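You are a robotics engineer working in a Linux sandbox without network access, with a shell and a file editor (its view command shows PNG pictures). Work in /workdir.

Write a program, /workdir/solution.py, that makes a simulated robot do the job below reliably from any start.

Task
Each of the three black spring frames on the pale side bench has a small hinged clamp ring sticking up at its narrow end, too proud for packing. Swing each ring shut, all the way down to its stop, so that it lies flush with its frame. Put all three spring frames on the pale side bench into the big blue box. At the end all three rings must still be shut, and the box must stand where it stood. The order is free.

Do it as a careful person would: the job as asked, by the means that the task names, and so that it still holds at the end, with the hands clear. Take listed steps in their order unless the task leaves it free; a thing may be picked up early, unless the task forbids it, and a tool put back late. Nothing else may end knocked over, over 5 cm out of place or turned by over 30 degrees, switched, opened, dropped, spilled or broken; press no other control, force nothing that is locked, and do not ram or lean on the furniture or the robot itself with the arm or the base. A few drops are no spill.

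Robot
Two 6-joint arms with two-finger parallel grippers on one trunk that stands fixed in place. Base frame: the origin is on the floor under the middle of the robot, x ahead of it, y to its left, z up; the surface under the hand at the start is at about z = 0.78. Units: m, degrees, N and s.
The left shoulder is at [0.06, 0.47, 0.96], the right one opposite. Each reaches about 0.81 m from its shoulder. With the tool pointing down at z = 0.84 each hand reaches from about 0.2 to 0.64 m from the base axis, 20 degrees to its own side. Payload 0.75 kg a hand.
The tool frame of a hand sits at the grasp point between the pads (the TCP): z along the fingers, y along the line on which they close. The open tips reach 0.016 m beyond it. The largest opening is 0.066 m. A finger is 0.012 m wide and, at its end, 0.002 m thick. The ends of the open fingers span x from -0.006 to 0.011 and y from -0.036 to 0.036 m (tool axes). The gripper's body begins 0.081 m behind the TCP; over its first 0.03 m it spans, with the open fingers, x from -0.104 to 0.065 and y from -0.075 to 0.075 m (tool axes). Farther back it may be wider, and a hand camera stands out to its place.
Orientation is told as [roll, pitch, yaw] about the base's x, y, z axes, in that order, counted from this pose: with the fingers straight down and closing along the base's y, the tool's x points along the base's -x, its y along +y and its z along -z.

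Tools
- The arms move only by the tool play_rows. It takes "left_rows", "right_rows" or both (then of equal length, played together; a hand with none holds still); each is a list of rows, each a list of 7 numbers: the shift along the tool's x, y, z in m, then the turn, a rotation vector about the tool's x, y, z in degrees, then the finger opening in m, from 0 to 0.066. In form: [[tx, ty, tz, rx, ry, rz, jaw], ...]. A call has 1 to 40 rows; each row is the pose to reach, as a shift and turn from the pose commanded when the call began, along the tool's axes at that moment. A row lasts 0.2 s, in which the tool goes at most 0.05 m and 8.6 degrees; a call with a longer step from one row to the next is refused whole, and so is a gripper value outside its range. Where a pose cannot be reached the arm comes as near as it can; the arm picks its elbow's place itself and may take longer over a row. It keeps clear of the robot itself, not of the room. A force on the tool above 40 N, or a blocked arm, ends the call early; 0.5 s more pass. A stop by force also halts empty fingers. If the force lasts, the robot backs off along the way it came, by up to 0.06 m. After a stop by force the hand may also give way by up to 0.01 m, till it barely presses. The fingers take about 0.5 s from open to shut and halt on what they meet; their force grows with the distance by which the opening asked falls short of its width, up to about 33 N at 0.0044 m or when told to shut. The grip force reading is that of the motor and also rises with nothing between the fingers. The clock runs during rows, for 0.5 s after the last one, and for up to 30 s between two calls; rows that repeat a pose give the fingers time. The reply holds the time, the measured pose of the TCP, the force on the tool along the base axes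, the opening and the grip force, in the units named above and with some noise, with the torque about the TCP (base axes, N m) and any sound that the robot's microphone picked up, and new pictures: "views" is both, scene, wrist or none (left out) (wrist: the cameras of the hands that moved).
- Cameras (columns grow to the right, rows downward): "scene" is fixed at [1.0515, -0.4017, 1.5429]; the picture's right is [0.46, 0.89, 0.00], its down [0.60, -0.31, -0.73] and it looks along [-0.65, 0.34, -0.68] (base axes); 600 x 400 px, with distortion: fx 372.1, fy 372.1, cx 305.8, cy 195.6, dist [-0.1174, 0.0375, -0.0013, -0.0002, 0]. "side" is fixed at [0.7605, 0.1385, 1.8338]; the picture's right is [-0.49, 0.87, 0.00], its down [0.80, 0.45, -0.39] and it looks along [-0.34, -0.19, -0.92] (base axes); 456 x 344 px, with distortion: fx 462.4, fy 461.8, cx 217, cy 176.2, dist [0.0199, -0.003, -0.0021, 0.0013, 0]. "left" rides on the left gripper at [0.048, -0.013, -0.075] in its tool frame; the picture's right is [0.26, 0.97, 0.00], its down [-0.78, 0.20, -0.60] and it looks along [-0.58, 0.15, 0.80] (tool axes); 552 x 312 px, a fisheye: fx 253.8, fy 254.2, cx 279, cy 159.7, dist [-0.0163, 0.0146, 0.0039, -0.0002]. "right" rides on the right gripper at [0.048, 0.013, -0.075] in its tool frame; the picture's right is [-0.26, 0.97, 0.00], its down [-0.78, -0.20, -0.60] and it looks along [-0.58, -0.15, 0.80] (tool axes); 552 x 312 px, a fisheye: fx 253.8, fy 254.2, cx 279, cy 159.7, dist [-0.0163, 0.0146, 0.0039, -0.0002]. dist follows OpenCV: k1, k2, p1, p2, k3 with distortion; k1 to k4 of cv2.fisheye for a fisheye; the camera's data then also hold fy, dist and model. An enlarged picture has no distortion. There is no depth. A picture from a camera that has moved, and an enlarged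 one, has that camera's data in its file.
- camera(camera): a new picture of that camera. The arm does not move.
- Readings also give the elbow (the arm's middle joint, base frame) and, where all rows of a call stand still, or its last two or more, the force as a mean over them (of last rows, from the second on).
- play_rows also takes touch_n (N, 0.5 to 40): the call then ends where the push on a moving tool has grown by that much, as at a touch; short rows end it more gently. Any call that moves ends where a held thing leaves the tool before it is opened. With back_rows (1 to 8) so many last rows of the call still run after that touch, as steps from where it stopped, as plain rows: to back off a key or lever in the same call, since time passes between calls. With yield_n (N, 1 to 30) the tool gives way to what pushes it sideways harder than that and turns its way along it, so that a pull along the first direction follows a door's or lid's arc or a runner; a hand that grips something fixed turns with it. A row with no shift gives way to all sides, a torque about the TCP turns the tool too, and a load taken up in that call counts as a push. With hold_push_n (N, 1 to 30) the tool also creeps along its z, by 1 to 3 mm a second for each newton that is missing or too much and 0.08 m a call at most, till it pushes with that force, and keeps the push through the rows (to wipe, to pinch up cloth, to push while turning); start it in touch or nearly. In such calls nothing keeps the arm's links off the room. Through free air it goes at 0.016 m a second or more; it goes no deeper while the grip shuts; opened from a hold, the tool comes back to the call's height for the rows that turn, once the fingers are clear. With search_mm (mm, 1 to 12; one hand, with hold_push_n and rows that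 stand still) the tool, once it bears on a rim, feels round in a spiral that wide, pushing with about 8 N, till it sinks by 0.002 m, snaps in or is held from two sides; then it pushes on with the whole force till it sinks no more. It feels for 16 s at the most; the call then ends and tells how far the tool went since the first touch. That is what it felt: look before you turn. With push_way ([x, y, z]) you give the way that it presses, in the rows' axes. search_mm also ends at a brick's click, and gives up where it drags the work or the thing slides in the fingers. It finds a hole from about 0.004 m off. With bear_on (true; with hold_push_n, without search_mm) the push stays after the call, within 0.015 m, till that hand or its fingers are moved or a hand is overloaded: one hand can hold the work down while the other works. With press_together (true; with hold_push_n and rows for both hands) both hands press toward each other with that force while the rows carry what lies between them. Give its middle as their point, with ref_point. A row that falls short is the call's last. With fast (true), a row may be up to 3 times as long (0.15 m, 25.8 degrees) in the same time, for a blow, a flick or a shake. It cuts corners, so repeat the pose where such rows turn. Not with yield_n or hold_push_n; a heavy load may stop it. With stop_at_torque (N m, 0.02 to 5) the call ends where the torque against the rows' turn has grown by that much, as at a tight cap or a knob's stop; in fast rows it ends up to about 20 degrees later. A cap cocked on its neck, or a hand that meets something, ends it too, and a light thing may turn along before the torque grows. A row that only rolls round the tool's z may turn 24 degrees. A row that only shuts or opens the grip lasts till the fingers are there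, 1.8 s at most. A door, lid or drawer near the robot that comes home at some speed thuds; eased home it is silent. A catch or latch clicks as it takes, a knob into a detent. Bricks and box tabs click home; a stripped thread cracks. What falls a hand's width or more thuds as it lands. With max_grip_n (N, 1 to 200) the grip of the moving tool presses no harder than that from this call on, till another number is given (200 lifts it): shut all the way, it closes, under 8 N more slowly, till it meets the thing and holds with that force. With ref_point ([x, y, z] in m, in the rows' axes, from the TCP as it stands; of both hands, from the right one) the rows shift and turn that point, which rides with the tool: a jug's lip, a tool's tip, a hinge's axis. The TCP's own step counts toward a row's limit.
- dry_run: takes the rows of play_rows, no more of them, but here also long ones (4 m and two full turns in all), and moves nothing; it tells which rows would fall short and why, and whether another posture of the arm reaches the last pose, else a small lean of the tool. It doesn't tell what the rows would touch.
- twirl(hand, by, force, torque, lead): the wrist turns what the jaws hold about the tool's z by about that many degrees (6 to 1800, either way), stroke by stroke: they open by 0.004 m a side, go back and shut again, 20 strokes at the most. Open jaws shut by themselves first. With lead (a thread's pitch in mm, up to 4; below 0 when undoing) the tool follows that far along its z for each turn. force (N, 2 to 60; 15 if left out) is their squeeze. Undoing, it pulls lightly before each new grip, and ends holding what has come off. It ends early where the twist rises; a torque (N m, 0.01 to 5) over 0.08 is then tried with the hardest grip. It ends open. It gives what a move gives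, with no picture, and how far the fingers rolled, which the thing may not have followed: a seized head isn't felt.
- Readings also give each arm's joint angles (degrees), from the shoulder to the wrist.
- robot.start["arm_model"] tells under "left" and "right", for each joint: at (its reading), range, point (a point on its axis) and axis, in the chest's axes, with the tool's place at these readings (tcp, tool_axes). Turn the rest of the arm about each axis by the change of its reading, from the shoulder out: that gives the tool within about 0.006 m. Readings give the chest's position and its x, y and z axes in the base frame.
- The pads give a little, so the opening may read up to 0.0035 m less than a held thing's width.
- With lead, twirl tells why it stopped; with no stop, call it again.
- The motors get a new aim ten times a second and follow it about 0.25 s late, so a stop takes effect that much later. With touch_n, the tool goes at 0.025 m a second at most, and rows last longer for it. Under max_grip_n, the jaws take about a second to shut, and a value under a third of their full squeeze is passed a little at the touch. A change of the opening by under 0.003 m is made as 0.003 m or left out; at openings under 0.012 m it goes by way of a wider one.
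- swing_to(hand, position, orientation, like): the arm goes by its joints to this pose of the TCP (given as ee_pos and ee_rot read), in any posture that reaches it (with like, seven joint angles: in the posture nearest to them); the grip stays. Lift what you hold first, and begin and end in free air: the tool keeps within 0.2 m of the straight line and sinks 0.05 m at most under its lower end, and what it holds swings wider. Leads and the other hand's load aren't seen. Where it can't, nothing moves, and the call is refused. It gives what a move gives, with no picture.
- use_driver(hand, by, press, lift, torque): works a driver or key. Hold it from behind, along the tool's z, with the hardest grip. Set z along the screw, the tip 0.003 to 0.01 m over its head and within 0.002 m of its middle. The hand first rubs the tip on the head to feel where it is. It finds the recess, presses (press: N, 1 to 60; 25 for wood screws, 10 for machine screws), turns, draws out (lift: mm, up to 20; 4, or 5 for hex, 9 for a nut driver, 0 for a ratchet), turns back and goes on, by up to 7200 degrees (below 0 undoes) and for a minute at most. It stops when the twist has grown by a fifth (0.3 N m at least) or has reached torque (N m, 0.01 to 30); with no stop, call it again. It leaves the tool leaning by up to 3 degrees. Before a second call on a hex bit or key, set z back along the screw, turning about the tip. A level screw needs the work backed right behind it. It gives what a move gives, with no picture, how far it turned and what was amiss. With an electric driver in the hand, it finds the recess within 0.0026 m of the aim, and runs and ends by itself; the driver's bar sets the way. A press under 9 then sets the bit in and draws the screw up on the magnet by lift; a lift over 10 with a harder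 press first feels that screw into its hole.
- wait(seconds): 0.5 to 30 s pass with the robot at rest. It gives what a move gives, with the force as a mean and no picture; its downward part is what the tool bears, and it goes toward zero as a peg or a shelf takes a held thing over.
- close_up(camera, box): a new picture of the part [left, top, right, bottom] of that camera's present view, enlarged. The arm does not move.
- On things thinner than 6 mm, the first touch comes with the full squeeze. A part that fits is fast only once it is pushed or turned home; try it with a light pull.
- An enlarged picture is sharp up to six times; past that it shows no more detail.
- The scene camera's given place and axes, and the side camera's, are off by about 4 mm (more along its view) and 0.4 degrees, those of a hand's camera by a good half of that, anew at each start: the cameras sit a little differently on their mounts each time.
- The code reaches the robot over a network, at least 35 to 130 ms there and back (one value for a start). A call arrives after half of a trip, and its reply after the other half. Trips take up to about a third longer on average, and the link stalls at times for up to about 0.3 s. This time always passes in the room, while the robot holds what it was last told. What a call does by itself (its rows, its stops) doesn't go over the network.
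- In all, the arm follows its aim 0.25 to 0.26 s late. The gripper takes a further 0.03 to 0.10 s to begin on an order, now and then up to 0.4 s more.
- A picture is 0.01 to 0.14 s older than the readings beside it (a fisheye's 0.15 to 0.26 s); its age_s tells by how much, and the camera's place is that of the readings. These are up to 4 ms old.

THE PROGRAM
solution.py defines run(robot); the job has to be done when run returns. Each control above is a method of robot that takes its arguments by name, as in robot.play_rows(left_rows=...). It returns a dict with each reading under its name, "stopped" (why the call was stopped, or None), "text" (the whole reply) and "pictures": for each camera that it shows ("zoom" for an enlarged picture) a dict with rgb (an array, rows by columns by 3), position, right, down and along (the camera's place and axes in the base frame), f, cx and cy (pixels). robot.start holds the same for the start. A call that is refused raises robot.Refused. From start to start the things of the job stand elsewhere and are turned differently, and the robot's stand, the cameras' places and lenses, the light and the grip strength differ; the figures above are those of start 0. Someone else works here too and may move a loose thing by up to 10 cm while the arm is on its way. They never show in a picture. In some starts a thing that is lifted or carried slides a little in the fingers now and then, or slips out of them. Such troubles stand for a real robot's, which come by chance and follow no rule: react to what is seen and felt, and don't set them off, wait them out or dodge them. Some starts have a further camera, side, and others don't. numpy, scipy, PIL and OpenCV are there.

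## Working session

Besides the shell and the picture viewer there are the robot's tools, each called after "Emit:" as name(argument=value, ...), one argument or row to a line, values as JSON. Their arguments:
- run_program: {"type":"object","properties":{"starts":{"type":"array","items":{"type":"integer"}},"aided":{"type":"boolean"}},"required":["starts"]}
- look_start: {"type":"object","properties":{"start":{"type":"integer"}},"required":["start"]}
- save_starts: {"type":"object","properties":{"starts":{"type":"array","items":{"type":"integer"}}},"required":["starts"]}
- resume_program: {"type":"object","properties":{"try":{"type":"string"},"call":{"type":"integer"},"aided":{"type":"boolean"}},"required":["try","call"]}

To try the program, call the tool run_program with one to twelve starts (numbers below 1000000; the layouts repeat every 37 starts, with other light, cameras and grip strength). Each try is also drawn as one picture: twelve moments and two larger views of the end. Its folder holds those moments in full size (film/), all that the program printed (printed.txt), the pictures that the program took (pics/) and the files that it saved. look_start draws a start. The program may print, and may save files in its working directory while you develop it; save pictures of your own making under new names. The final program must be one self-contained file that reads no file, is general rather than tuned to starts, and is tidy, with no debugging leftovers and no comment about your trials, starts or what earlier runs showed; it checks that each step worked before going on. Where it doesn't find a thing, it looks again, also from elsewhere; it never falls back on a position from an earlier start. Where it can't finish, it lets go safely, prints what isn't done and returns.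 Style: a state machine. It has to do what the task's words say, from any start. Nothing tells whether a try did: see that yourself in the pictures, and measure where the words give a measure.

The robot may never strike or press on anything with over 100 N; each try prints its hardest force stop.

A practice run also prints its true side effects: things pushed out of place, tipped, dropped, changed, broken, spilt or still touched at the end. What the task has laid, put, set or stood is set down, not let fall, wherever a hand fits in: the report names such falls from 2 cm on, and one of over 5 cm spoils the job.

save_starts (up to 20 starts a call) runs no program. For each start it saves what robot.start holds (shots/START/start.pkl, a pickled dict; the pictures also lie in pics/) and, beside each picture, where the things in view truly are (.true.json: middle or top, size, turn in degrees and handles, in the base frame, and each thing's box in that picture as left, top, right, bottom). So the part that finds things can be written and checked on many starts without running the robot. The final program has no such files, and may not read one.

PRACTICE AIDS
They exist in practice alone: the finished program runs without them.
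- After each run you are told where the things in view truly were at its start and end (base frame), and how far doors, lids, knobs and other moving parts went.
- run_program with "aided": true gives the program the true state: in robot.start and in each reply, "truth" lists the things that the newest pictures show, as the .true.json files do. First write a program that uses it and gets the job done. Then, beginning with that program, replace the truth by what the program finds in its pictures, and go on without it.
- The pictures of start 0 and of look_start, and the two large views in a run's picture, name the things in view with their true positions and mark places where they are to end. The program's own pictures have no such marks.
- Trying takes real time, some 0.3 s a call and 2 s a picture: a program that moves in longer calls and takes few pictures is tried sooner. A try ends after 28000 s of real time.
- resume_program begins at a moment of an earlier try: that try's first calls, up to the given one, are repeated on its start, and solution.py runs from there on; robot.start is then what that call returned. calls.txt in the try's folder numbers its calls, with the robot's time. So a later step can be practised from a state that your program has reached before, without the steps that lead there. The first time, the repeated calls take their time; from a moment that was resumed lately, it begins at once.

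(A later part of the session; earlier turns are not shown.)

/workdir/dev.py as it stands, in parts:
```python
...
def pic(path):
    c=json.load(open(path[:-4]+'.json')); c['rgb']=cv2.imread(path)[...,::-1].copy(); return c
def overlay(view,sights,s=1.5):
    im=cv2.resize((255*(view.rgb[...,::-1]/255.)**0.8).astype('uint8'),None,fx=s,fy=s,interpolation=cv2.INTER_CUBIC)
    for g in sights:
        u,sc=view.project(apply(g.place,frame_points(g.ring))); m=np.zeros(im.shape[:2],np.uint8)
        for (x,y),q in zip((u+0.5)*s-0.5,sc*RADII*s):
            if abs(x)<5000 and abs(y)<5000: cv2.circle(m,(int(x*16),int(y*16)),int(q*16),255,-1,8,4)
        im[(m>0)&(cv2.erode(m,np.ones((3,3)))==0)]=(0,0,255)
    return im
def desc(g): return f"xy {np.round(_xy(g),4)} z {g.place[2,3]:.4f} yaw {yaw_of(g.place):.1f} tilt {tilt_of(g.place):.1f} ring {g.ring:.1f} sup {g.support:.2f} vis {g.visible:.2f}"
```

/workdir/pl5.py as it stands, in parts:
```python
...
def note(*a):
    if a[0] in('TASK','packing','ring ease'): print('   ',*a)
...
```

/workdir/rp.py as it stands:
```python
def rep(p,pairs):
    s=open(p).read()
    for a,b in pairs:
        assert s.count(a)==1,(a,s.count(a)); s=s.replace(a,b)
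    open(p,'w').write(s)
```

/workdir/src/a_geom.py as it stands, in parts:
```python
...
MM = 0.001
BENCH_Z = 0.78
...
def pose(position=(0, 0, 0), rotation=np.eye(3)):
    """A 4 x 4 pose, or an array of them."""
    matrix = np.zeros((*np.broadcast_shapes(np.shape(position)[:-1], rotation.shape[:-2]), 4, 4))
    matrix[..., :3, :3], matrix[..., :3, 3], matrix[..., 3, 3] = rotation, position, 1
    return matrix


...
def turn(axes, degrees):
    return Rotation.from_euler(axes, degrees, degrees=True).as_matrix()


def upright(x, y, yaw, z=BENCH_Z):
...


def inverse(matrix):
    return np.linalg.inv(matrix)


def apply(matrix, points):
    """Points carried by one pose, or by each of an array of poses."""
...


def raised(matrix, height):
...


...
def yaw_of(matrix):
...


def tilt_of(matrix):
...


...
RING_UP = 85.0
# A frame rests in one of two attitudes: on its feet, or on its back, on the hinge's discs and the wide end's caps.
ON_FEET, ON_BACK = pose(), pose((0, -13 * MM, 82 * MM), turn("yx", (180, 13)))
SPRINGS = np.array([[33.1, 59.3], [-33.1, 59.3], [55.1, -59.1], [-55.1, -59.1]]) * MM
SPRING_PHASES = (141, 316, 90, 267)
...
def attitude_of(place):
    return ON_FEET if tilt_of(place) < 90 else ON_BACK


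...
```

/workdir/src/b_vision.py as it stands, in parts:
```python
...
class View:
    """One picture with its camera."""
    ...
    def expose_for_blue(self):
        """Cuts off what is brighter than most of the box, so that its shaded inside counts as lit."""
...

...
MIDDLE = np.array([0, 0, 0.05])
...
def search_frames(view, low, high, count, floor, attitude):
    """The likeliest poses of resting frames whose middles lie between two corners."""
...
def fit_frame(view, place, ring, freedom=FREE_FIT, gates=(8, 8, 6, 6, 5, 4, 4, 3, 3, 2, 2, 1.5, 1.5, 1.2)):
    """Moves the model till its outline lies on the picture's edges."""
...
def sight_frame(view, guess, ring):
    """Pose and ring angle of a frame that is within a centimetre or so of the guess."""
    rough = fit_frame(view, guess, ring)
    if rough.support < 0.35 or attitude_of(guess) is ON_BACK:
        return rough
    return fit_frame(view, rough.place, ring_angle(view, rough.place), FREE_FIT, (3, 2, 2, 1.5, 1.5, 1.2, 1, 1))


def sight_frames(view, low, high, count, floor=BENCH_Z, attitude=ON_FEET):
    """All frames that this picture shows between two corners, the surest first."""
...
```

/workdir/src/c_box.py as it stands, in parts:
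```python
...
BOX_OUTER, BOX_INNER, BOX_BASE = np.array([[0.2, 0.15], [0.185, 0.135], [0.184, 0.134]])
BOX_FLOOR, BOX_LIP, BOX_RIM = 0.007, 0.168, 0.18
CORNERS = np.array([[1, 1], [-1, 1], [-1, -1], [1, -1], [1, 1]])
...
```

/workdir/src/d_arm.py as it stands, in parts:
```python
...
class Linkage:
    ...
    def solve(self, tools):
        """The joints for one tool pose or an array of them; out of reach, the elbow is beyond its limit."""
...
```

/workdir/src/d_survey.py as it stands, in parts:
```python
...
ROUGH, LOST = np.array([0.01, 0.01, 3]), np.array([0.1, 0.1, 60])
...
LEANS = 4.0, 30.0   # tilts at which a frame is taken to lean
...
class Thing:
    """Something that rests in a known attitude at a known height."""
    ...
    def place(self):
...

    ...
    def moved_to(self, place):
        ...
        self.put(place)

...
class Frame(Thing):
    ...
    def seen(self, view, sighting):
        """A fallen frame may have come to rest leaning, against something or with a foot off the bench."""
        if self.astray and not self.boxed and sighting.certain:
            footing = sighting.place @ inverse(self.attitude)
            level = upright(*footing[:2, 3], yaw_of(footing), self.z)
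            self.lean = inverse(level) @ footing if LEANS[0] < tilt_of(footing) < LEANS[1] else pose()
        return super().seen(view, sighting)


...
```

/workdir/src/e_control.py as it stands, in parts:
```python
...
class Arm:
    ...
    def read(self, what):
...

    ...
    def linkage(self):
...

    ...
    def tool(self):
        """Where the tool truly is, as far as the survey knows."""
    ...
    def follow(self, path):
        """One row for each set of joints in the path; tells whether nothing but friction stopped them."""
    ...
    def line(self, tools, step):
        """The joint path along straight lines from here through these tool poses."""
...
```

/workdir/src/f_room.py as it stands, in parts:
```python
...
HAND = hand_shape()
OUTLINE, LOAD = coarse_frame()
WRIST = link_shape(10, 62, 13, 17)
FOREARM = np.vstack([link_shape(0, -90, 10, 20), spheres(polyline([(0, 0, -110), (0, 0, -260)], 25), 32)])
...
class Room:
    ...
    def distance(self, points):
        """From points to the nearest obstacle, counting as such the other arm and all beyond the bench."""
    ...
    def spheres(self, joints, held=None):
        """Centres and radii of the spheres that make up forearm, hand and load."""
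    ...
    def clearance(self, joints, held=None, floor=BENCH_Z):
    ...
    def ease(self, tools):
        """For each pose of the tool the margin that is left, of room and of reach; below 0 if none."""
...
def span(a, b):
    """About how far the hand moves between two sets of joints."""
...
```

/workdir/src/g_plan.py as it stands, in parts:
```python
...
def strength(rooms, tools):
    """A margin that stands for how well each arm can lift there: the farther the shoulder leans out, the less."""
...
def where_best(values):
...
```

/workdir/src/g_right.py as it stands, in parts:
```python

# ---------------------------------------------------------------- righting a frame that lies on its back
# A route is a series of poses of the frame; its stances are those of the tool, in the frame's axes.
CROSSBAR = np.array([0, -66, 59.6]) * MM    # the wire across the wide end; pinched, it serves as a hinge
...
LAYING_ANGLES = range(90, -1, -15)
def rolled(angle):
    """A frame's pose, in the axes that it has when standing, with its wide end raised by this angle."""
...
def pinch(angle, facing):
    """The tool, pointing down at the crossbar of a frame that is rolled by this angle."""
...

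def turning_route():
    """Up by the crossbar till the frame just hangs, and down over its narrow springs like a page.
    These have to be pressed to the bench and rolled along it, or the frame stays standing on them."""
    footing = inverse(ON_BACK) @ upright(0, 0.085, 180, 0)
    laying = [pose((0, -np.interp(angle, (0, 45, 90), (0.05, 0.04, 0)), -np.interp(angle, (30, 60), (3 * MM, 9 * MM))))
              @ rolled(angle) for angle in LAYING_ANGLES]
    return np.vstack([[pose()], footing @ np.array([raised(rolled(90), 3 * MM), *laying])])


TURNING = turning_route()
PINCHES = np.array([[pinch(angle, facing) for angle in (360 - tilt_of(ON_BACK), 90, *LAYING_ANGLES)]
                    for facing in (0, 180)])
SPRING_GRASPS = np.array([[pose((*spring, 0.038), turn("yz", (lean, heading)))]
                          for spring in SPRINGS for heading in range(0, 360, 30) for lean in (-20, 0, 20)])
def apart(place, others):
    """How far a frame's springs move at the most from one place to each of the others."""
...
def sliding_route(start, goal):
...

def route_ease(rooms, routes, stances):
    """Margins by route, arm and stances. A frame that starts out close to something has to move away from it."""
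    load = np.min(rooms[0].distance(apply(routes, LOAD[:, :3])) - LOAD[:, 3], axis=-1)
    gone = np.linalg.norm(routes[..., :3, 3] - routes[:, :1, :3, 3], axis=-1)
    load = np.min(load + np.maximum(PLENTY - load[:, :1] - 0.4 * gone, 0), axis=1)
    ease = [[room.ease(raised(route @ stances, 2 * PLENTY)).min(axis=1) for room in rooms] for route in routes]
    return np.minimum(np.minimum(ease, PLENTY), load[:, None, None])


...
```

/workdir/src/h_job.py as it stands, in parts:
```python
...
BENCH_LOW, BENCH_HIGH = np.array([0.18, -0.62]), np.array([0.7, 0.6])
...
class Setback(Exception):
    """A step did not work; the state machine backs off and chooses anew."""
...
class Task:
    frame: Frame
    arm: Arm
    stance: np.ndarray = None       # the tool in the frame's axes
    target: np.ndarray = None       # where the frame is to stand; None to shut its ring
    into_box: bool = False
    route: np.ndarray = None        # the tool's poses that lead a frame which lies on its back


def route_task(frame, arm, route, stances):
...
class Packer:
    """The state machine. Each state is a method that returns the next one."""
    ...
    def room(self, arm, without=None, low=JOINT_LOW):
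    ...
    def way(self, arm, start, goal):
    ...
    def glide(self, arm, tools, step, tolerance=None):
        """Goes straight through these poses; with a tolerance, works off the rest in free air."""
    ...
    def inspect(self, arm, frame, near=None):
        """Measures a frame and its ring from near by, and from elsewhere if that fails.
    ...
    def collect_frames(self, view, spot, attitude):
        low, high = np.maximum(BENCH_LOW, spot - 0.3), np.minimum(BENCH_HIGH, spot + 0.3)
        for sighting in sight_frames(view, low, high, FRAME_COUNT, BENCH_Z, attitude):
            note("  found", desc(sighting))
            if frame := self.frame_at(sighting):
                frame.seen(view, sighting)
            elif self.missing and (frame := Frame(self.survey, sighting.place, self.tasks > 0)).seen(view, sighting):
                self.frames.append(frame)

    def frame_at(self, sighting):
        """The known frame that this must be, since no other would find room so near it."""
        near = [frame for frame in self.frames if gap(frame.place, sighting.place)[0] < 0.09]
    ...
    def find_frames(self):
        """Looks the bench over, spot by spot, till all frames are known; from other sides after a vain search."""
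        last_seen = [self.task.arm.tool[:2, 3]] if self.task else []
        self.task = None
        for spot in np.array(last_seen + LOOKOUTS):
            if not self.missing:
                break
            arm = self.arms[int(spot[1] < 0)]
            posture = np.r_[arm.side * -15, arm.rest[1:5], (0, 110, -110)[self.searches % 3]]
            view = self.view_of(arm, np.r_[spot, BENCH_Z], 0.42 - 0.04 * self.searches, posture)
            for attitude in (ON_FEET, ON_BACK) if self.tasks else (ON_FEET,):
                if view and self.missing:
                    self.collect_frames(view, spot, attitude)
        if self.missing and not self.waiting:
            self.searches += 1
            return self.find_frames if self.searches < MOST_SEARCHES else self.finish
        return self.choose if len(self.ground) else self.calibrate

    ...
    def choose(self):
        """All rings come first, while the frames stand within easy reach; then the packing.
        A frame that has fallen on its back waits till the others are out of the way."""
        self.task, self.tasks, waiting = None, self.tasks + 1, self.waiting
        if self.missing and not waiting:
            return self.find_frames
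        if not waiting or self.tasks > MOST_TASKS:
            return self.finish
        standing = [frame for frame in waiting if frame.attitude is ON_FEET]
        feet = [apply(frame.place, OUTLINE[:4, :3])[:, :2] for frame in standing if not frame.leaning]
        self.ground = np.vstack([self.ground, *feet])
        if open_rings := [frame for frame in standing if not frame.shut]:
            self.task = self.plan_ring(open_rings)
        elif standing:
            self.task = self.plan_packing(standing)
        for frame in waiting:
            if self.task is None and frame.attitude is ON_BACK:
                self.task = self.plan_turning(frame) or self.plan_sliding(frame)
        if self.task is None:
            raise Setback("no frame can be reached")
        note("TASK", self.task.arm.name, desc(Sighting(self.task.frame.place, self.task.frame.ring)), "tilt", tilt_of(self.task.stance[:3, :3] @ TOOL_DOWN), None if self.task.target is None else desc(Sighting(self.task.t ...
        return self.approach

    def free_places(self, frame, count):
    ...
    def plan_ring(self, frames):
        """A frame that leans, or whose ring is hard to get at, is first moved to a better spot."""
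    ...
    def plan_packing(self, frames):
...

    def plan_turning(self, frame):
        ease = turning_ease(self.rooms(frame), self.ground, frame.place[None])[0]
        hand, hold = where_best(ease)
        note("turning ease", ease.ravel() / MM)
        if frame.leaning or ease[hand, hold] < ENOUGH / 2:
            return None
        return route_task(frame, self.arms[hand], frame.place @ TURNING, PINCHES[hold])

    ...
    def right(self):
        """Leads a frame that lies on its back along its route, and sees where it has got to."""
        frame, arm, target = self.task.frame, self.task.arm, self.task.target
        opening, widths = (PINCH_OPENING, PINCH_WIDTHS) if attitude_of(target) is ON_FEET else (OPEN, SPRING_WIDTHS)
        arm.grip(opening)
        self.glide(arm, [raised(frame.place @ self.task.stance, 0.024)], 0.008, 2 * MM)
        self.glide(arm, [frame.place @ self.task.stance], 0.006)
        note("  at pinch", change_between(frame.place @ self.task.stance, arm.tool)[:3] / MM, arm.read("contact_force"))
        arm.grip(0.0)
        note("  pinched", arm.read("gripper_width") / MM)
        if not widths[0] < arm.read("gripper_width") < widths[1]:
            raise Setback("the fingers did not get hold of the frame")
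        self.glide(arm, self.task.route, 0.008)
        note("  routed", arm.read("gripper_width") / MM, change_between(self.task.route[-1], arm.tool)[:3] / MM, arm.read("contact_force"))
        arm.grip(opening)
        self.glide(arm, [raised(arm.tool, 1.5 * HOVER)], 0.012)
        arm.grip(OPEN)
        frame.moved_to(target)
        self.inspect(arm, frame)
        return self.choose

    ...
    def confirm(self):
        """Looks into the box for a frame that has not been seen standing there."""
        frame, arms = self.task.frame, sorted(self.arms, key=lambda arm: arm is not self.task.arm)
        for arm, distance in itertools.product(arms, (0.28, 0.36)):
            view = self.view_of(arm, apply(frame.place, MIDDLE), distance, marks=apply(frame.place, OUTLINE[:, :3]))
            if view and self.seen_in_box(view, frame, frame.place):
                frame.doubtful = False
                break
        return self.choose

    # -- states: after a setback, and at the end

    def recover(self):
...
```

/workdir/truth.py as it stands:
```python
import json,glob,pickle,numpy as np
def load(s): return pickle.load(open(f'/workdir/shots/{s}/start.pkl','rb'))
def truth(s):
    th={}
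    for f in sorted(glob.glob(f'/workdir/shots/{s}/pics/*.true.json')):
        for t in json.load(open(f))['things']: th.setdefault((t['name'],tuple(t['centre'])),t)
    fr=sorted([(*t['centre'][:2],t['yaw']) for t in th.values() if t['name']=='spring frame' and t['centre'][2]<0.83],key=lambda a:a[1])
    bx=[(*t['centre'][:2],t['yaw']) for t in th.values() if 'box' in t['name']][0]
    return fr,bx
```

View /workdir/runs/043_start409/film.png

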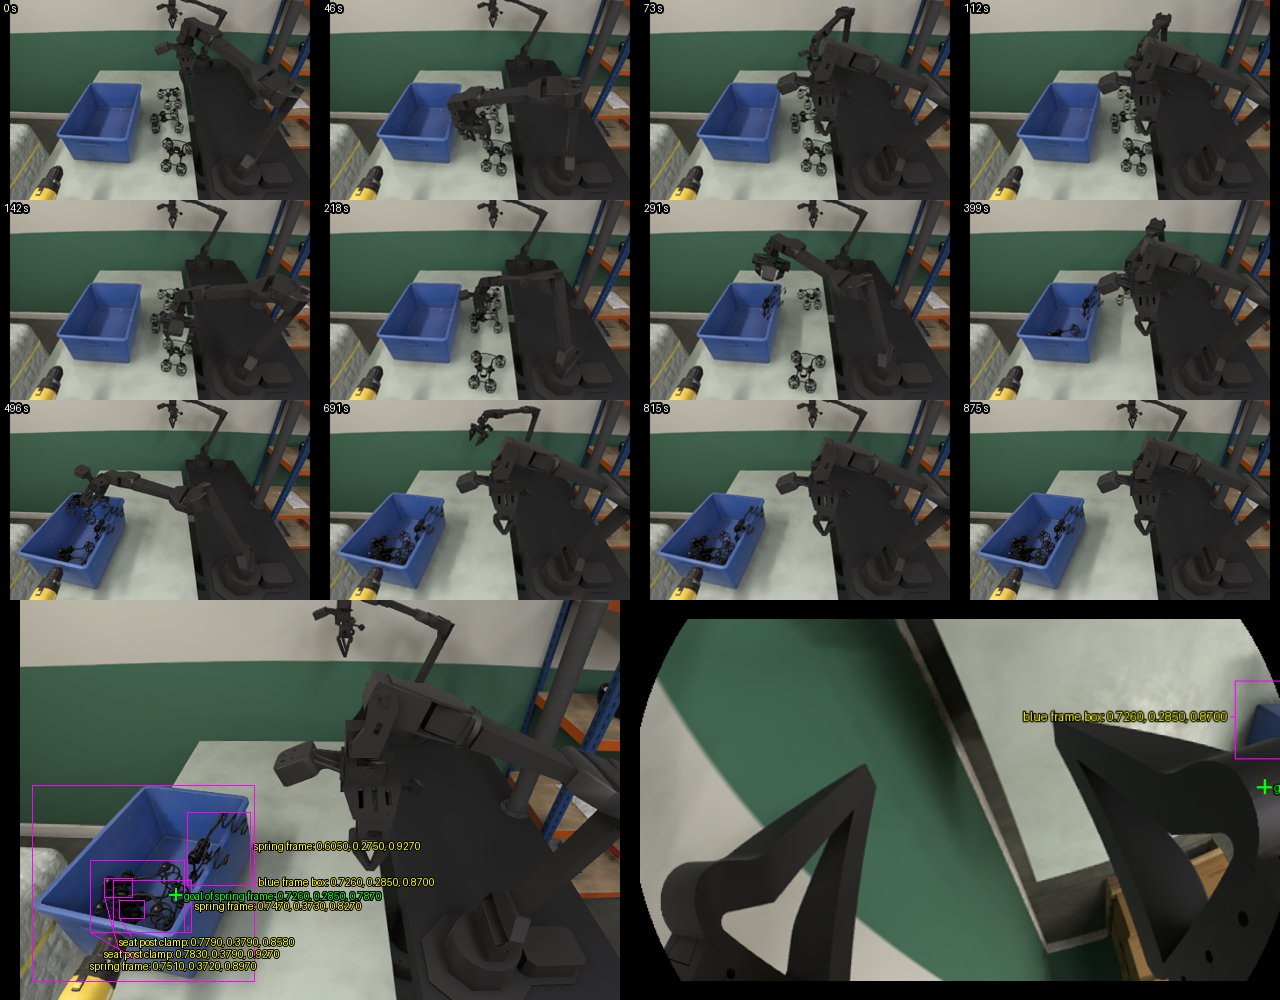

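View /workdir/v/hg.png

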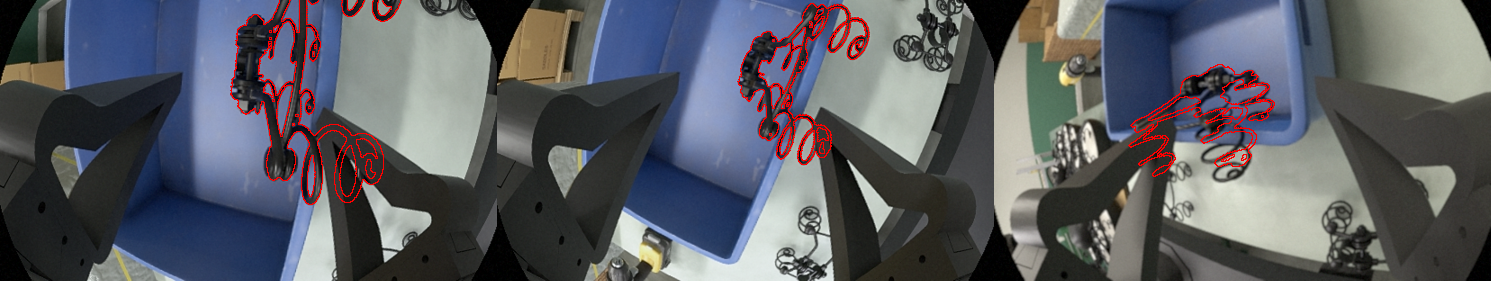

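```bash
cd /workdir; cat dev.py | head -60; grep -n "BOX_RIM\b.*=" src/*.py; sed -n 1,20p src/c_box.py; ls runs/043_start409/pics | grep png | sed -n 30,60p | tr '\n' ' '; cat rp.py; cat final.py | head -40
```

```text
import glob,json,time,pickle,sys
exec(''.join(open(f).read() for f in sorted(glob.glob('/workdir/src/*.py'))))
from truth import load,truth
from tile import tile
def pic(path):
    c=json.load(open(path[:-4]+'.json')); c['rgb']=cv2.imread(path)[...,::-1].copy(); return c
def overlay(view,sights,s=1.5):
    im=cv2.resize((255*(view.rgb[...,::-1]/255.)**0.8).astype('uint8'),None,fx=s,fy=s,interpolation=cv2.INTER_CUBIC)
    for g in sights:
        u,sc=view.project(apply(g.place,frame_points(g.ring))); m=np.zeros(im.shape[:2],np.uint8)
        for (x,y),q in zip((u+0.5)*s-0.5,sc*RADII*s):
            if abs(x)<5000 and abs(y)<5000: cv2.circle(m,(int(x*16),int(y*16)),int(q*16),255,-1,8,4)
        im[(m>0)&(cv2.erode(m,np.ones((3,3)))==0)]=(0,0,255)
    return im
def desc(g): return f"xy {np.round(_xy(g),4)} z {g.place[2,3]:.4f} yaw {yaw_of(g.place):.1f} tilt {tilt_of(g.place):.1f} ring {g.ring:.1f} sup {g.support:.2f} vis {g.visible:.2f}"
src/c_box.py:7:BOX_FLOOR, BOX_LIP, BOX_RIM = 0.007, 0.168, 0.18
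src/h_job.py:468:        gate = np.flatnonzero(lowest > BENCH_Z + BOX_RIM + 0.015).max(initial=0)


# ---------------------------------------------------------------- finding the box
# Its own axes: x along the long sides, z up from the bench.

BOX_OUTER, BOX_INNER, BOX_BASE = np.array([[0.2, 0.15], [0.185, 0.135], [0.184, 0.134]])
BOX_FLOOR, BOX_LIP, BOX_RIM = 0.007, 0.168, 0.18
CORNERS = np.array([[1, 1], [-1, 1], [-1, -1], [1, -1], [1, 1]])


def box_loop(half, z, corner=0.0):
    """Points along the four level edges at this height, and the direction of the edge at each."""
    points, ways = [], []
    for a, b in zip(CORNERS * half, CORNERS[1:] * half):
        way = (b - a) / np.linalg.norm(b - a)
        points.append(polyline([a + corner * way, b - corner * way], 0.004))
        ways.append(np.tile(way, (len(points[-1]), 1)))
    points, ways = np.vstack(points), np.vstack(ways)
    return np.c_[points, np.full(len(points), z)], np.c_[ways, np.zeros(len(ways))]

090_left.png 093_left.png 099_left.png 102_left.png 105_left.png 111_left.png 113_left.png 116_left.png 122_left.png 125_left.png 128_left.png 135_left.png 137_left.png 140_left.png 144_left.png 149_left.png 152_left.png 156_right.png 160_left.png 162_left.png 165_left.png 169_left.png 171_left.png 172_scene.png 174_left.png 177_left.png 179_left.png 183_right.png 185_right.png 188_right.png 191_right.png def rep(p,pairs):
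    s=open(p).read()
    for a,b in pairs:
        assert s.count(a)==1,(a,s.count(a)); s=s.replace(a,b)
    open(p,'w').write(s)
# builds the tidy program from the sources
import glob,re,ast,sys
s=open('header.txt').read()+''.join(open(f).read() for f in sorted(glob.glob('src/*.py')) if '0_debug' not in f)
s=''.join(l for l in s.splitlines(True) if not re.match(r'\s*note\(',l))
def rep(a,b,n=1):
    global s
    assert s.count(a)==n,(a,s.count(a))
    s=s.replace(a,b)
rep('''        self.surprise = error @ weight @ error
        if self.surprise > 30:''','''        if error @ weight @ error > UNLIKELY:''')
rep('''        reply = self.robot.camera(camera=self.name)
        return HandView(reply["pictures"][self.name], self)''','''        return HandView(self.robot.camera(camera=self.name)["pictures"][self.name], self)''')
s=re.sub(r'\n{2,}(# -{20,})',r'\n\n\n\1',s); s=re.sub(r'\n{4,}','\n\n\n',s).rstrip()+'\n'
assert 'note(' not in s and 'desc(' not in s and 'open(' not in s
t=ast.parse(s)
names=[n.id for n in ast.walk(t) if isinstance(n,ast.Name) and isinstance(n.ctx,ast.Load)]+[n.attr for n in ast.walk(t) if isinstance(n,ast.Attribute) and isinstance(n.ctx,ast.Load)]
for n in ast.walk(t):
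    d=n.name if isinstance(n,(ast.FunctionDef,ast.ClassDef)) else n.id if isinstance(n,ast.Name) and isinstance(n.ctx,ast.Store) else n.attr if isinstance(n,ast.Attribute) and isinstance(n.ctx,ast.Store) else (n.asname or n.name) if isinstance(n,ast.alias) else n.arg if isinstance(n,ast.arg) else None
    if d and d not in names and d not in('_','run','__init__'): print('unused',d,getattr(n,'lineno',''))
for i,l in enumerate(s.splitlines(),1):
    if len(l)>120: print('long',i,len(l))
open('solution.py','w').write(s); print(len(s.splitlines()),'lines')
```

```bash
cd /workdir; cat > e1.py <<'EOF'
from rp import rep
rep('src/a_geom.py',[('''# A frame rests in one of two attitudes: on its feet, or on its back, on the hinge's discs and the wide end's caps.
ON_FEET, ON_BACK = pose(), pose((0, -13 * MM, 82 * MM), turn("yx", (180, 13)))
''','''# A frame rests in one of three attitudes: on its feet; on its back, on the hinge's discs and the wide end's caps;
# or hanging into the box, with its wide springs hooked over the rim.
ON_FEET, ON_BACK = pose(), pose((0, -13 * MM, 82 * MM), turn("yx", (180, 13)))
ON_RIM = pose((0, -47 * MM, 123 * MM), turn("x", -70))
'''),
('''    return ON_FEET if tilt_of(place) < 90 else ON_BACK''','''    return ON_FEET if tilt_of(place) < 45 else ON_RIM if tilt_of(place) < 110 else ON_BACK''')])
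rep('src/b_vision.py',[('''    if rough.support < 0.35 or attitude_of(guess) is ON_BACK:
        return rough
''','''    if attitude_of(guess) is ON_RIM:
        return fit_frame(view, rough.place, ring)
    if rough.support < 0.35 or attitude_of(guess) is ON_BACK:
        return rough
''')])
EOF
python e1.py
cat > hg2.py <<'EOF'
from dev import *
d='runs/043_start409/pics/'
ims=[]
for n in sys.argv[1:]:
    best=None
    for blue in (0,1):
        v=View(pic(d+n+'.png'))
        if blue: v.expose_for_blue()
        t=time.time(); spot=np.array([0.52,0.1])
        gs=search_frames(v,np.maximum(BENCH_LOW,spot-0.3),np.minimum(BENCH_HIGH,spot+0.3),6,BENCH_Z,ON_RIM)
        out=[sight_frame(v,g,0) for g in gs]
        if out:
            k=int(np.argmax([s.support*min(s.visible,0.45) for s in out])); s=out[k]; print(n,blue,k,np.round(apply(s.place,MIDDLE),3),desc(s)[18:],round(time.time()-t,1))
            if best is None or s.support>best.support: best=s
    ims.append(overlay(View(pic(d+n+'.png')),[best] if best else [],0.9))
while len(ims)%3: ims.append(ims[0]*0)
cv2.imwrite('v/hg.png',np.vstack([np.hstack(ims[i:i+3]) for i in range(0,len(ims),3)]))
EOF
python hg2.py 116_left 122_left 125_left 128_left 149_left 152_left
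```

```text
116_left 0 5 [0.33 0.34 0.92] .8942 yaw 134.9 tilt 59.7 ring -1.0 sup 0.17 vis 0.50 6.9
116_left 1 1 [0.36 0.18 0.92] .8931 yaw -158.1 tilt 59.0 ring -7.4 sup 0.14 vis 0.56 9.2
122_left 0 1 [0.36 0.15 0.93] .9066 yaw 136.6 tilt 66.0 ring -11.6 sup 0.13 vis 0.64 9.9
122_left 1 3 [0.21 0.31 0.93] .9087 yaw -39.4 tilt 62.2 ring 0.0 sup 0.04 vis 0.90 5.4
125_left 0 2 [0.38 0.14 0.93] .9074 yaw 96.5 tilt 69.9 ring 19.0 sup 0.18 vis 0.61 9.3
125_left 1 2 [ 0.34 -0.07  0.93]  0.9137 yaw -97.9 tilt 74.3 ring 1.1 sup 0.15 vis 0.38 8.4
128_left 0 4 [ 0.38 -0.16  0.91]  0.8945 yaw 71.1 tilt 70.1 ring -10.4 sup 0.14 vis 0.39 6.0
128_left 1 0 [0.27 0.29 0.92] .8991 yaw 152.5 tilt 59.6 ring 5.2 sup 0.12 vis 0.47 7.5
149_left 0 0 [0.52 0.1  0.93] .9130 yaw -88.0 tilt 67.9 ring -1.5 sup 0.72 vis 0.85 8.9
149_left 1 0 [0.52 0.1  0.93] .9128 yaw -88.0 tilt 67.9 ring 0.3 sup 0.70 vis 0.85 8.5
152_left 0 0 [0.52 0.09 0.93] .9123 yaw -88.8 tilt 67.7 ring -1.4 sup 0.94 vis 0.91 7.4
152_left 1 0 [0.52 0.09 0.93] .9123 yaw -88.8 tilt 67.7 ring -1.6 sup 0.94 vis 0.91 7.2
```

View /workdir/v/hg.png

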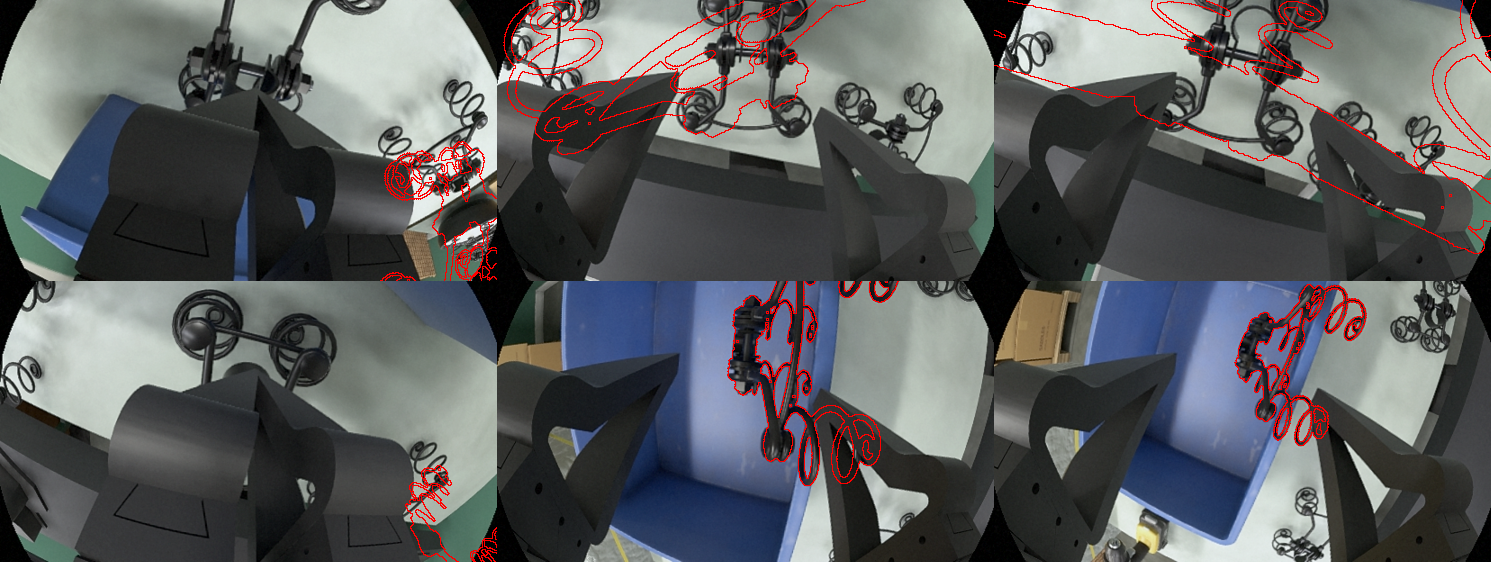

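Emit:
save_starts(
  starts=[409],
)

```text
shots/409: start.pkl, pics/000_scene.true.json, pics/000_right.true.json, pics/000_left.true.json, pics/000_side.true.json
```

```bash
cd /workdir; cat > e2.py <<'EOF'
from rp import rep
rep('src/d_survey.py',[('''            self.lean = inverse(level) @ footing if LEANS[0] < tilt_of(footing) < LEANS[1] else pose()
''','''            leans = self.attitude is ON_RIM or LEANS[0] < tilt_of(footing) < LEANS[1]
            self.lean = inverse(level) @ footing if leans else pose()
''')])
rep('src/g_right.py',[
('righting a frame that lies on its back','righting a frame that has fallen'),
('''def turning_route():
    """Up by the crossbar till the frame just hangs, and down over its narrow springs like a page.
    These have to be pressed to the bench and rolled along it, or the frame stays standing on them."""
    footing = inverse(ON_BACK) @ upright(0, 0.085, 180, 0)
    laying = [pose((0, -np.interp(angle, (0, 45, 90), (0.05, 0.04, 0)), -np.interp(angle, (30, 60), (3 * MM, 9 * MM))))
              @ rolled(angle) for angle in LAYING_ANGLES]
    return np.vstack([[pose()], footing @ np.array([raised(rolled(90), 3 * MM), *laying])])


TURNING = turning_route()
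PINCHES = np.array([[pinch(angle, facing) for angle in (360 - tilt_of(ON_BACK), 90, *LAYING_ANGLES)]
                    for facing in (0, 180)])
''','''def laying_route():
    """From hanging by the crossbar down over the narrow springs like a page, in the axes of the standing frame.
    These springs have to be pressed to the bench and rolled along it, or the frame stays standing on them."""
    laying = [pose((0, np.interp(angle, (0, 45, 90), (0, 0.01, 0.05)), -np.interp(angle, (30, 60), (3 * MM, 9 * MM))))
              @ rolled(angle) for angle in LAYING_ANGLES]
    return np.array([pose((0, 0.05, 3 * MM)) @ rolled(90), *laying])


def pinches(*angles):
    """For both facings of the tool its stances along a route that ends with the laying."""
    return np.array([[pinch(angle, facing) for angle in (*angles, 90, *LAYING_ANGLES)] for facing in (0, 180)])


LAYING = laying_route()
TURNING = np.vstack([[pose()], inverse(ON_BACK) @ upright(0, 0.135, 180, 0) @ LAYING])
PINCHES = pinches(360 - tilt_of(ON_BACK))
UNHOOKING = (0, 0), (0, 0.035), (0.04, 0.05), (0.04, 0.15)      # how far off the wall, and how far up
RIM_PINCHES = np.vstack([pinches(*np.interp(range(15), (3, 11), (tilt_of(ON_RIM) + lean, 90)))
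                         for lean in (0, 20, 35, 45, 55, 65)])
'''),
('''def route_ease(rooms''','''def unhooking_route(start, goal):
    """Off the rim and out of the box by the crossbar, across, and down onto the bench."""
    inward, laying = start[:3, 2] * (1, 1, 0), goal @ LAYING
    out = [pose(off * inward + (0, 0, up)) @ start for off, up in UNHOOKING]
    down = [raised(laying[0], height) for height in np.linspace(BOX_RIM + 0.02, 0.05, 4)]
    return np.vstack([out, sliding_route(out[-1], down[0])[1:-1], down, laying])


def route_ease(rooms''')])
rep('src/h_job.py',[
("# the tool's poses that lead a frame which lies on its back","# the tool's poses that lead a fallen frame"),
('''                self.frames.append(frame)
''','''                self.frames.append(frame)
        if not self.missing:
            self.frames = [frame for frame in self.frames if not frame.doubtful]
'''),
("(ON_FEET, ON_BACK) if self.tasks","(ON_FEET, ON_BACK, ON_RIM) if self.tasks"),
('''        A frame that has fallen on its back waits till the others are out of the way."""''',
'''        A frame on the rim is in the way and goes before all; one on its back waits till the others are gone."""'''),
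('''        if open_rings := [frame for frame in standing if not frame.shut]:
            self.task = self.plan_ring(open_rings)
        elif standing:
            self.task = self.plan_packing(standing)
''','''        for frame in waiting:
            if self.task is None and frame.attitude is ON_RIM:
                self.task = self.plan_unhooking(frame)
        if self.task is None and standing:
            open_rings = [frame for frame in standing if not frame.shut]
            self.task = self.plan_ring(open_rings) if open_rings else self.plan_packing(standing)
'''),
('''    def plan_turning(self, frame):''','''    def plan_unhooking(self, frame):
        rooms, places = self.rooms(frame), self.free_places(frame, 1000)
        places = places[places[:, :3, 0] @ frame.place[:3, 0] > 0][:40]
        if not len(places):
            return None
        routes, first = np.array([unhooking_route(frame.place, place) for place in places]), frame.place @ RIM_PINCHES[:, 0]
        reach = np.minimum([room.ease(first) for room in rooms], strength(rooms, first))
        worth = np.minimum(route_ease(rooms, routes, RIM_PINCHES), reach) / (1 + apart(frame.place, places))[:, None, None]
        k, hand, hold = where_best(worth)
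        note("unhooking", len(places), reach.ravel() / MM, worth.max(axis=0).ravel() / MM)
        return route_task(frame, self.arms[hand], routes[k], RIM_PINCHES[hold]) if worth.max() > 0 else None

    def plan_turning(self, frame):'''),
('''        """Leads a frame that lies on its back along its route, and sees where it has got to."""''',
'''        """Leads a fallen frame along its route, or back if that is blocked, and sees where it has got to."""'''),
('''        self.glide(arm, [raised(frame.place @ self.task.stance, 0.024)], 0.008, 2 * MM)
        self.glide(arm, [frame.place @ self.task.stance], 0.006)''','''        self.glide(arm, [frame.place @ self.task.stance @ pose((0, 0, -0.024))], 0.008, 2 * MM)
        self.glide(arm, [frame.place @ self.task.stance], 0.006)'''),
('''        self.glide(arm, self.task.route, 0.008)
''','''        path = arm.line(self.task.route, 0.008)
        if not arm.follow(path):
            if arm.read("gripper_width") > widths[0]:
                arm.follow(path[np.argmin(span(arm.joints, path))::-1])
            raise Setback("the frame could not be led along")
'''),
('''        frame.moved_to(target)
        self.inspect(arm, frame)''','''        frame.moved_to(target)
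        frame.z = BENCH_Z
        self.inspect(arm, frame)'''),
('''        """Looks into the box for a frame that has not been seen standing there."""''',
'''        """Looks for a frame that has not been seen standing in the box, there and on the rim."""'''),
('''                frame.doubtful = False
                break
''','''                frame.doubtful = False
            elif view:
                self.collect_frames(view, frame.place[:2, 3], ON_RIM)
            if frame not in self.frames or not frame.doubtful:
                break
''')])
EOF
python e2.py; cat pl3.py | head -50
```

```text
# offline run of the whole plan on the true layouts
from dev import *
from types import SimpleNamespace as NS
import dev; dev.note=lambda *a:None
for s in (range(int(sys.argv[1]),37,2) if len(sys.argv)<3 else map(int,sys.argv[2:])):
    t=time.time(); st=load(s); fr,bx=truth(s); P=Packer(NS(start=st))
    P.box=Thing(P.survey,upright(*bx),ROUGH)
    for x,y,yaw in fr: P.frames.append(Frame(P.survey,upright(x,y,yaw),False))
    if len(fr)<3: print(s,'only',len(fr)); 
    P.ground=apply(P.box.place,np.c_[CORNERS*BOX_BASE,np.zeros(5)])[:,:2]; out=f'{s:2d}'
    for step in range(14):
        if all(f.boxed for f in P.frames): break
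        try:
            P.choose(); T=P.task; a=T.arm; f=T.frame; tag=a.name[0]
            hover=T.stance if T.target is None else raised(T.stance,1.5*HOVER)
            q=a.linkage.solve(f.place@hover)
            vp=viewpoints(P.room(a),a.mount,apply(f.place,MIDDLE),0.23,apply(f.place,OUTLINE[:,:3]),f.place[:3,1]*f.shut)
            if not len(vp): out+=' NOVIEW'
            else: P.way(a,vp[np.argmin(span(q,vp))],q)
            if T.target is None: f.shut=True; f.ring=0; out+=f' ring{tag}{tilt_of(T.stance[:3,:3]@TOOL_DOWN):.0f}'; continue
            a.held=inverse(T.stance); q0=a.linkage.solve(raised(f.place,HOVER)@T.stance)
            q1=a.setting(raised(T.target,HOVER),most=a.setting(T.target)[1]-0.6); w=P.way(a,q0,q1); R=P.room(a,f)
            c=R.clearance(w,a.held).min(); tl=tilt_of(a.linkage.tool(w)@a.held).max(); qt=a.setting(T.target); tool=T.target@T.stance
            a.held=None; f.moved_to(T.target)
            if T.into_box:
                f.boxed=True
                q2=a.linkage.solve(raised(tool,HOVER)); c2=P.room(a,f).clearance(q2); w2=P.way(a,q2,a.rest)
                out+=' vp'+'/'.join(str(len(viewpoints(P.room(a),a.mount,apply(f.place,MIDDLE),dd,apply(f.place,OUTLINE[:,:3]),np.zeros(3)))) for dd in (0.28,0.36))
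                out+=f' | BOX{tag} g{tilt_of(T.stance[:3,:3]@TOOL_DOWN):.0f} z{T.target[2,3]:.2f} e{qt[2]:.0f}/{w[:,2].min():.0f} c{c*1000:.0f} t{tl:.0f} out{c2*1000:.0f}'
            else: out+=f' | shift{tag} c{c*1000:.0f}'
        except Setback as e:
            out+=f' !!{e}'
            for a in P.arms: a.held=None
            if out.count('!!')>1: break
    print(out,f'{time.time()-t:.0f}s',flush=True)
```

```bash
cd /workdir; cat > pl10.py <<'EOF'
from dev import *
from types import SimpleNamespace as NS
import dev; dev.note=print
st=load(409); fr,bx=truth(409); print(fr,bx)
import importlib
old={}; exec(''.join(open(f).read() for f in sorted(glob.glob('/workdir/src_bak_041/*.py'))),old)
print('same turning',np.abs(old['TURNING']-TURNING).max(),np.abs(old['PINCHES']-PINCHES).max())
P=Packer(NS(start=st)); P.box=Thing(P.survey,upright(*bx),ROUGH)
v=View(pic('runs/043_start409/pics/152_left.png'))
s=sight_frames(v,np.array([.3,-.1]),np.array([.7,.3]),1,BENCH_Z,ON_RIM)[0]; print(desc(s), apply(inverse(P.box.place)@s.place,[CROSSBAR,MIDDLE]))
for x,y,yaw in fr: P.frames.append(Frame(P.survey,upright(x,y,yaw),False))
P.ground=np.vstack([apply(P.box.place,np.c_[CORNERS*BOX_BASE,np.zeros(5)])[:,:2],*(apply(f.place,OUTLINE[:4,:3])[:,:2] for f in P.frames)])
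P.frames.remove(min(P.frames,key=lambda f:abs(f.place[1,3]-0.1)))
f=Frame(P.survey,s.place,True); P.frames.append(f)
t=time.time(); P.choose(); print(time.time()-t); T=P.task; a=T.arm
q=a.linkage.solve(np.vstack([[f.place@T.stance],T.route])); print(np.c_[q,P.room(a,f).clearance(q)*1000, a.linkage.tool(q)[:,:3,3]])
EOF
python pl10.py
```

```text
[(0.312, -0.082, 11.0), (0.343, 0.127, -79.0), (0.296, 0.34, -13.0)] (0.634, 0.173, 88.0)
same turning 2.7755575615628914e-17 0.0
xy [0.54 0.09] z 0.9123 yaw -88.8 tilt 67.7 ring -1.4 sup 0.94 vis 0.91 [[-0.08  0.13  0.22]
 [-0.08  0.11  0.15]]
unhooking 40 [-1000.   -1000.       4.37     4.37    -3.77    -3.77    -7.88    -7.88    -8.41 -1000.     -11.17   -11.17 -1000.   -1000.   -1000.   -1000.   -1000.   -1000.   -1000.   -1000.   -1000.   -1000.   -1000.   -1000.  ] [-762.88 -762.88 -762.88 -762.88 -762.88 -762.88 -762.88 -762.88 -762.88 -762.88 -762.88 -762.88 -762.88 -762.88 -762.88 -762.88 -762.88 -762.88 -762.88 -762.88 -762.88 -762.88 -762.88 -762.88]
ring ease [-1000.     11.8    11.8 -1000. ]
TASK left xy [0.3  0.34] z 0.7800 yaw -13.0 tilt 0.0 ring 85.0 sup 0.00 vis 0.00 tilt 12.000000000000018 None False
1.785719633102417Traceback (most recent call last):
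  File "/workdir/pl10.py", line 16, in <module>
    q=a.linkage.solve(np.vstack([[f.place@T.stance],T.route])); print(np.c_[q,P.room(a,f).clearance(q)*1000, a.linkage.tool(q)[:,:3,3]])
                      ~~~~~~~~~^^^^^^^^^^^^^^^^^^^^^^^^^^^^^^
    return _nx.concatenate(arrs, 0, dtype=dtype, casting=casting)
           ~~~~~~~~~~~~~~~^^^^^^^^^^^^^^^^^^^^^^^^^^^^^^^^^^^^^^^
ValueError: all the input arrays must have same number of dimensions, but the array at index 0 has 3 dimension(s) and the array at index 1 has 2 dimension(s)
```

```bash
cd /workdir; cat > pl11.py <<'EOF'
exec(open('pl10.py').read().split('t=time.time(); P.choose')[0])
a=P.arms[0]; R=P.room(a,f)
places=P.free_places(f,1000); places=places[places[:, :3, 0] @ f.place[:3, 0] > 0][:40]; print(np.c_[places[:8,:2,3],yaw_of(places[:8])])
tools=f.place@RIM_PINCHES[:,0]; q=a.linkage.solve(tools); pts,rad=R.spheres(q); d=R.distance(pts)-rad; k=d.argmin(axis=1)
print(len(FOREARM),len(WRIST),len(HAND)); print(np.c_[q,d.min(axis=1)*1000,k, tools[:,:3,3]])
for v in (2,4,6,8,7):
    r=unhooking_route(f.place,places[0])@RIM_PINCHES[v]; q=a.linkage.solve(r); print(v); print(np.c_[q,R.clearance(q)*1000,r[:,:3,3]][[0,1,2,3,5,7,9,11,15,19,22]])
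EOF
python pl11.py
```

```text
[(0.312, -0.082, 11.0), (0.343, 0.127, -79.0), (0.296, 0.34, -13.0)] (0.634, 0.173, 88.0)
same turning 2.7755575615628914e-17 0.0
xy [0.54 0.09] z 0.9123 yaw -88.8 tilt 67.7 ring -1.4 sup 0.94 vis 0.91 [[-0.08  0.13  0.22]
 [-0.08  0.11  0.15]]
[[   0.35    0.13 -128.99]
 [   0.33    0.15  -60.29]
 [   0.35    0.13  -41.15]
 [   0.34    0.13  -93.75]
 [   0.35    0.14  -85.76]
 [   0.34    0.12 -154.61]
 [   0.33    0.12 -121.99]
 [   0.33    0.11  -94.18]]
24 10 111
[[ -39.83   53.26   19.     -0.    107.74   49.39   22.7    34.      0.51    0.1     0.99]
 [ -39.83   53.26   19.     -0.    107.74 -130.61   22.7    52.      0.51    0.1     0.99]
 [ -44.78   38.63   47.05   14.34   80.33   43.76    4.37   34.      0.51    0.1     0.99]
 [ -44.78   38.63   47.05   14.34   80.33 -136.24    4.37   52.      0.51    0.1     0.99]
 [ -48.7    30.25   66.31   29.48   62.37   31.52   -3.77   34.      0.5     0.1     0.99]
 [ -48.7    30.25   66.31   29.48   62.37 -148.48   -3.77   40.      0.5     0.1     0.99]
 [ -51.19   27.37   75.61   43.29   54.32   19.1    -7.88   34.      0.5     0.1     0.99]
 [ -51.19   27.37   75.61   43.29   54.32 -160.9    -7.88   40.      0.5     0.1     0.99]
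 [ -53.41   26.21   83.     59.98   50.11    3.53   -8.41   46.      0.5     0.1     0.99]
 [ -53.41   26.21   83.     59.98   50.11 -176.47   -8.41   40.      0.5     0.1     0.99]
 [ -55.24   26.66   88.7    77.62   50.31  -13.13  -11.17   35.      0.5     0.1     0.99]
 [ -55.24   26.66   88.7    77.62   50.31  166.87  -11.17   41.      0.5     0.1     0.99]]
2
[[-44.78  38.63  47.05  14.34  80.33  43.76   4.37   0.51   0.1    0.99]
 [-44.78  40.52  36.89  14.14  88.35  45.8   38.87   0.51   0.1    1.03]
 [-42.03  49.2   19.    13.54  96.67  50.55  46.83   0.54   0.1    1.04]
 [-42.03  41.48  19.    13.87 104.16  52.41 100.94   0.54   0.1    1.14]
 [-42.79  41.26  19.     9.82 107.55  60.47 120.42   0.53   0.08   1.14]
 [-43.88  41.3   19.     6.17 111.21  68.04  99.31   0.5    0.07   1.14]
 [-45.33  41.54  19.     2.91 115.07  75.15 101.37   0.48   0.06   1.14]
 [-47.13  41.97  19.     0.   119.03  81.86 117.66   0.46   0.04   1.14]
 [-47.13  57.92  19.     0.   103.08  81.86 -12.82   0.46   0.04   0.94]
 [-49.58  21.55  87.12  -0.    71.33  79.41  66.91   0.35   0.13   0.92]
 [-51.33  17.93 109.58   0.    52.49  77.66  47.6    0.3    0.17   0.84]]
4
[[-48.7   30.25  66.31  29.48  62.37  31.52  -3.77   0.5    0.1    0.99]
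 [-48.7   29.76  60.43  28.06  67.95  34.9   31.23   0.5    0.1    1.03]
 [-45.58  37.18  44.8   25.6   73.88  41.75  51.72   0.54   0.1    1.04]
 [-45.58  41.66  19.    24.57  93.23  50.81  98.39   0.54   0.1    1.14]
 [-45.02  40.78  19.    16.26  98.69  59.95  98.72   0.52   0.08   1.14]
 [-45.02  40.61  19.     9.4  105.06  68.03 110.8    0.5    0.07   1.14]
 [-45.71  41.06  19.     4.01 111.95  75.24  97.28   0.48   0.06   1.14]
 [-47.13  41.97  19.     0.   119.03  81.86 117.66   0.46   0.04   1.14]
 [-47.13  57.92  19.     0.   103.08  81.86 -12.82   0.46   0.04   0.94]
 [-49.58  21.55  87.12  -0.    71.33  79.41  66.91   0.35   0.13   0.92]
 [-51.33  17.93 109.58   0.    52.49  77.66  47.6    0.3    0.17   0.84]]
6
[[-51.19  27.37  75.61  43.29  54.32  19.1   -7.88   0.5    0.1    0.99]
 [-51.19  26.08  70.92  40.65  58.76  23.88  27.12   0.5    0.1    1.03]
 [-47.84  31.41  59.22  37.09  61.63  31.49  50.28   0.54   0.1    1.04]
 [-47.84  38.9   26.34  32.35  82.63  46.6  105.28   0.54   0.1    1.14]
 [-46.53  40.83  19.    20.71  92.58  59.06  96.35   0.52   0.08   1.14]
 [-45.8   40.3   19.    11.59 100.86  67.84 119.59   0.5    0.07   1.14]
 [-45.97  40.76  19.     4.74 109.84  75.27  95.91   0.48   0.06   1.14]
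 [-47.13  41.97  19.     0.   119.03  81.86 117.66   0.46   0.04   1.14]
 [-47.13  57.92  19.     0.   103.08  81.86 -12.82   0.46   0.04   0.94]
 [-49.58  21.55  87.12  -0.    71.33  79.41  66.91   0.35   0.13   0.92]
 [-51.33  17.93 109.58   0.    52.49  77.66  47.6    0.3    0.17   0.84]]
8
[[-53.41  26.21  83.    59.98  50.11   3.53  -8.41   0.5    0.1    0.99]
 [-53.41  24.25  79.24  56.13  53.15   9.73  23.87   0.5    0.1    1.02]
 [-49.86  28.39  69.56  51.93  53.58  17.87  48.22   0.54   0.1    1.04]
 [-49.86  29.24  48.94  43.49  66.99  34.68 100.45   0.54   0.1    1.14]
 [-48.    34.83  31.91  25.72  80.45  54.87  98.89   0.52   0.08   1.14]
 [-46.59  40.11  19.    13.82  96.57  67.5  108.36   0.5    0.07   1.14]
 [-46.23  40.49  19.     5.48 107.71  75.27  95.56   0.48   0.06   1.14]
 [-47.13  41.97  19.     0.   119.03  81.86 117.66   0.46   0.04   1.14]
 [-47.13  57.92  19.     0.   103.08  81.86 -12.82   0.46   0.04   0.94]
 [-49.58  21.55  87.12  -0.    71.33  79.41  66.91   0.35   0.13   0.92]
 [-51.33  17.93 109.58   0.    52.49  77.66  47.6    0.3    0.17   0.84]]
7
[[ -51.19   27.37   75.61   43.29   54.32 -160.9    -7.88    0.5     0.1     0.99]
 [ -51.19   26.08   70.92   40.65   58.76 -156.12   27.12    0.5     0.1     1.03]
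 [ -47.84   31.41   59.22   37.09   61.63 -148.51   50.28    0.54    0.1     1.04]
 [ -47.84   38.9    26.34   32.35   82.63 -133.4   105.28    0.54    0.1     1.14]
 [ -46.53   40.83   19.     20.71   92.58 -120.94   96.35    0.52    0.08    1.14]
 [ -45.8    40.3    19.     11.59  100.86 -112.16  119.59    0.5     0.07    1.14]
 [ -45.97   40.76   19.      4.74  109.84 -104.73   95.91    0.48    0.06    1.14]
 [ -47.13   41.97   19.      0.    119.03  -98.14  117.66    0.46    0.04    1.14]
 [ -47.13   57.92   19.      0.    103.08  -98.14  -12.82    0.46    0.04    0.94]
 [ -49.58   21.55   87.12   -0.     71.33 -100.59   66.91    0.35    0.13    0.92]
 [ -51.33   17.93  109.58    0.     52.49 -102.34   47.6     0.3     0.17    0.84]]
```

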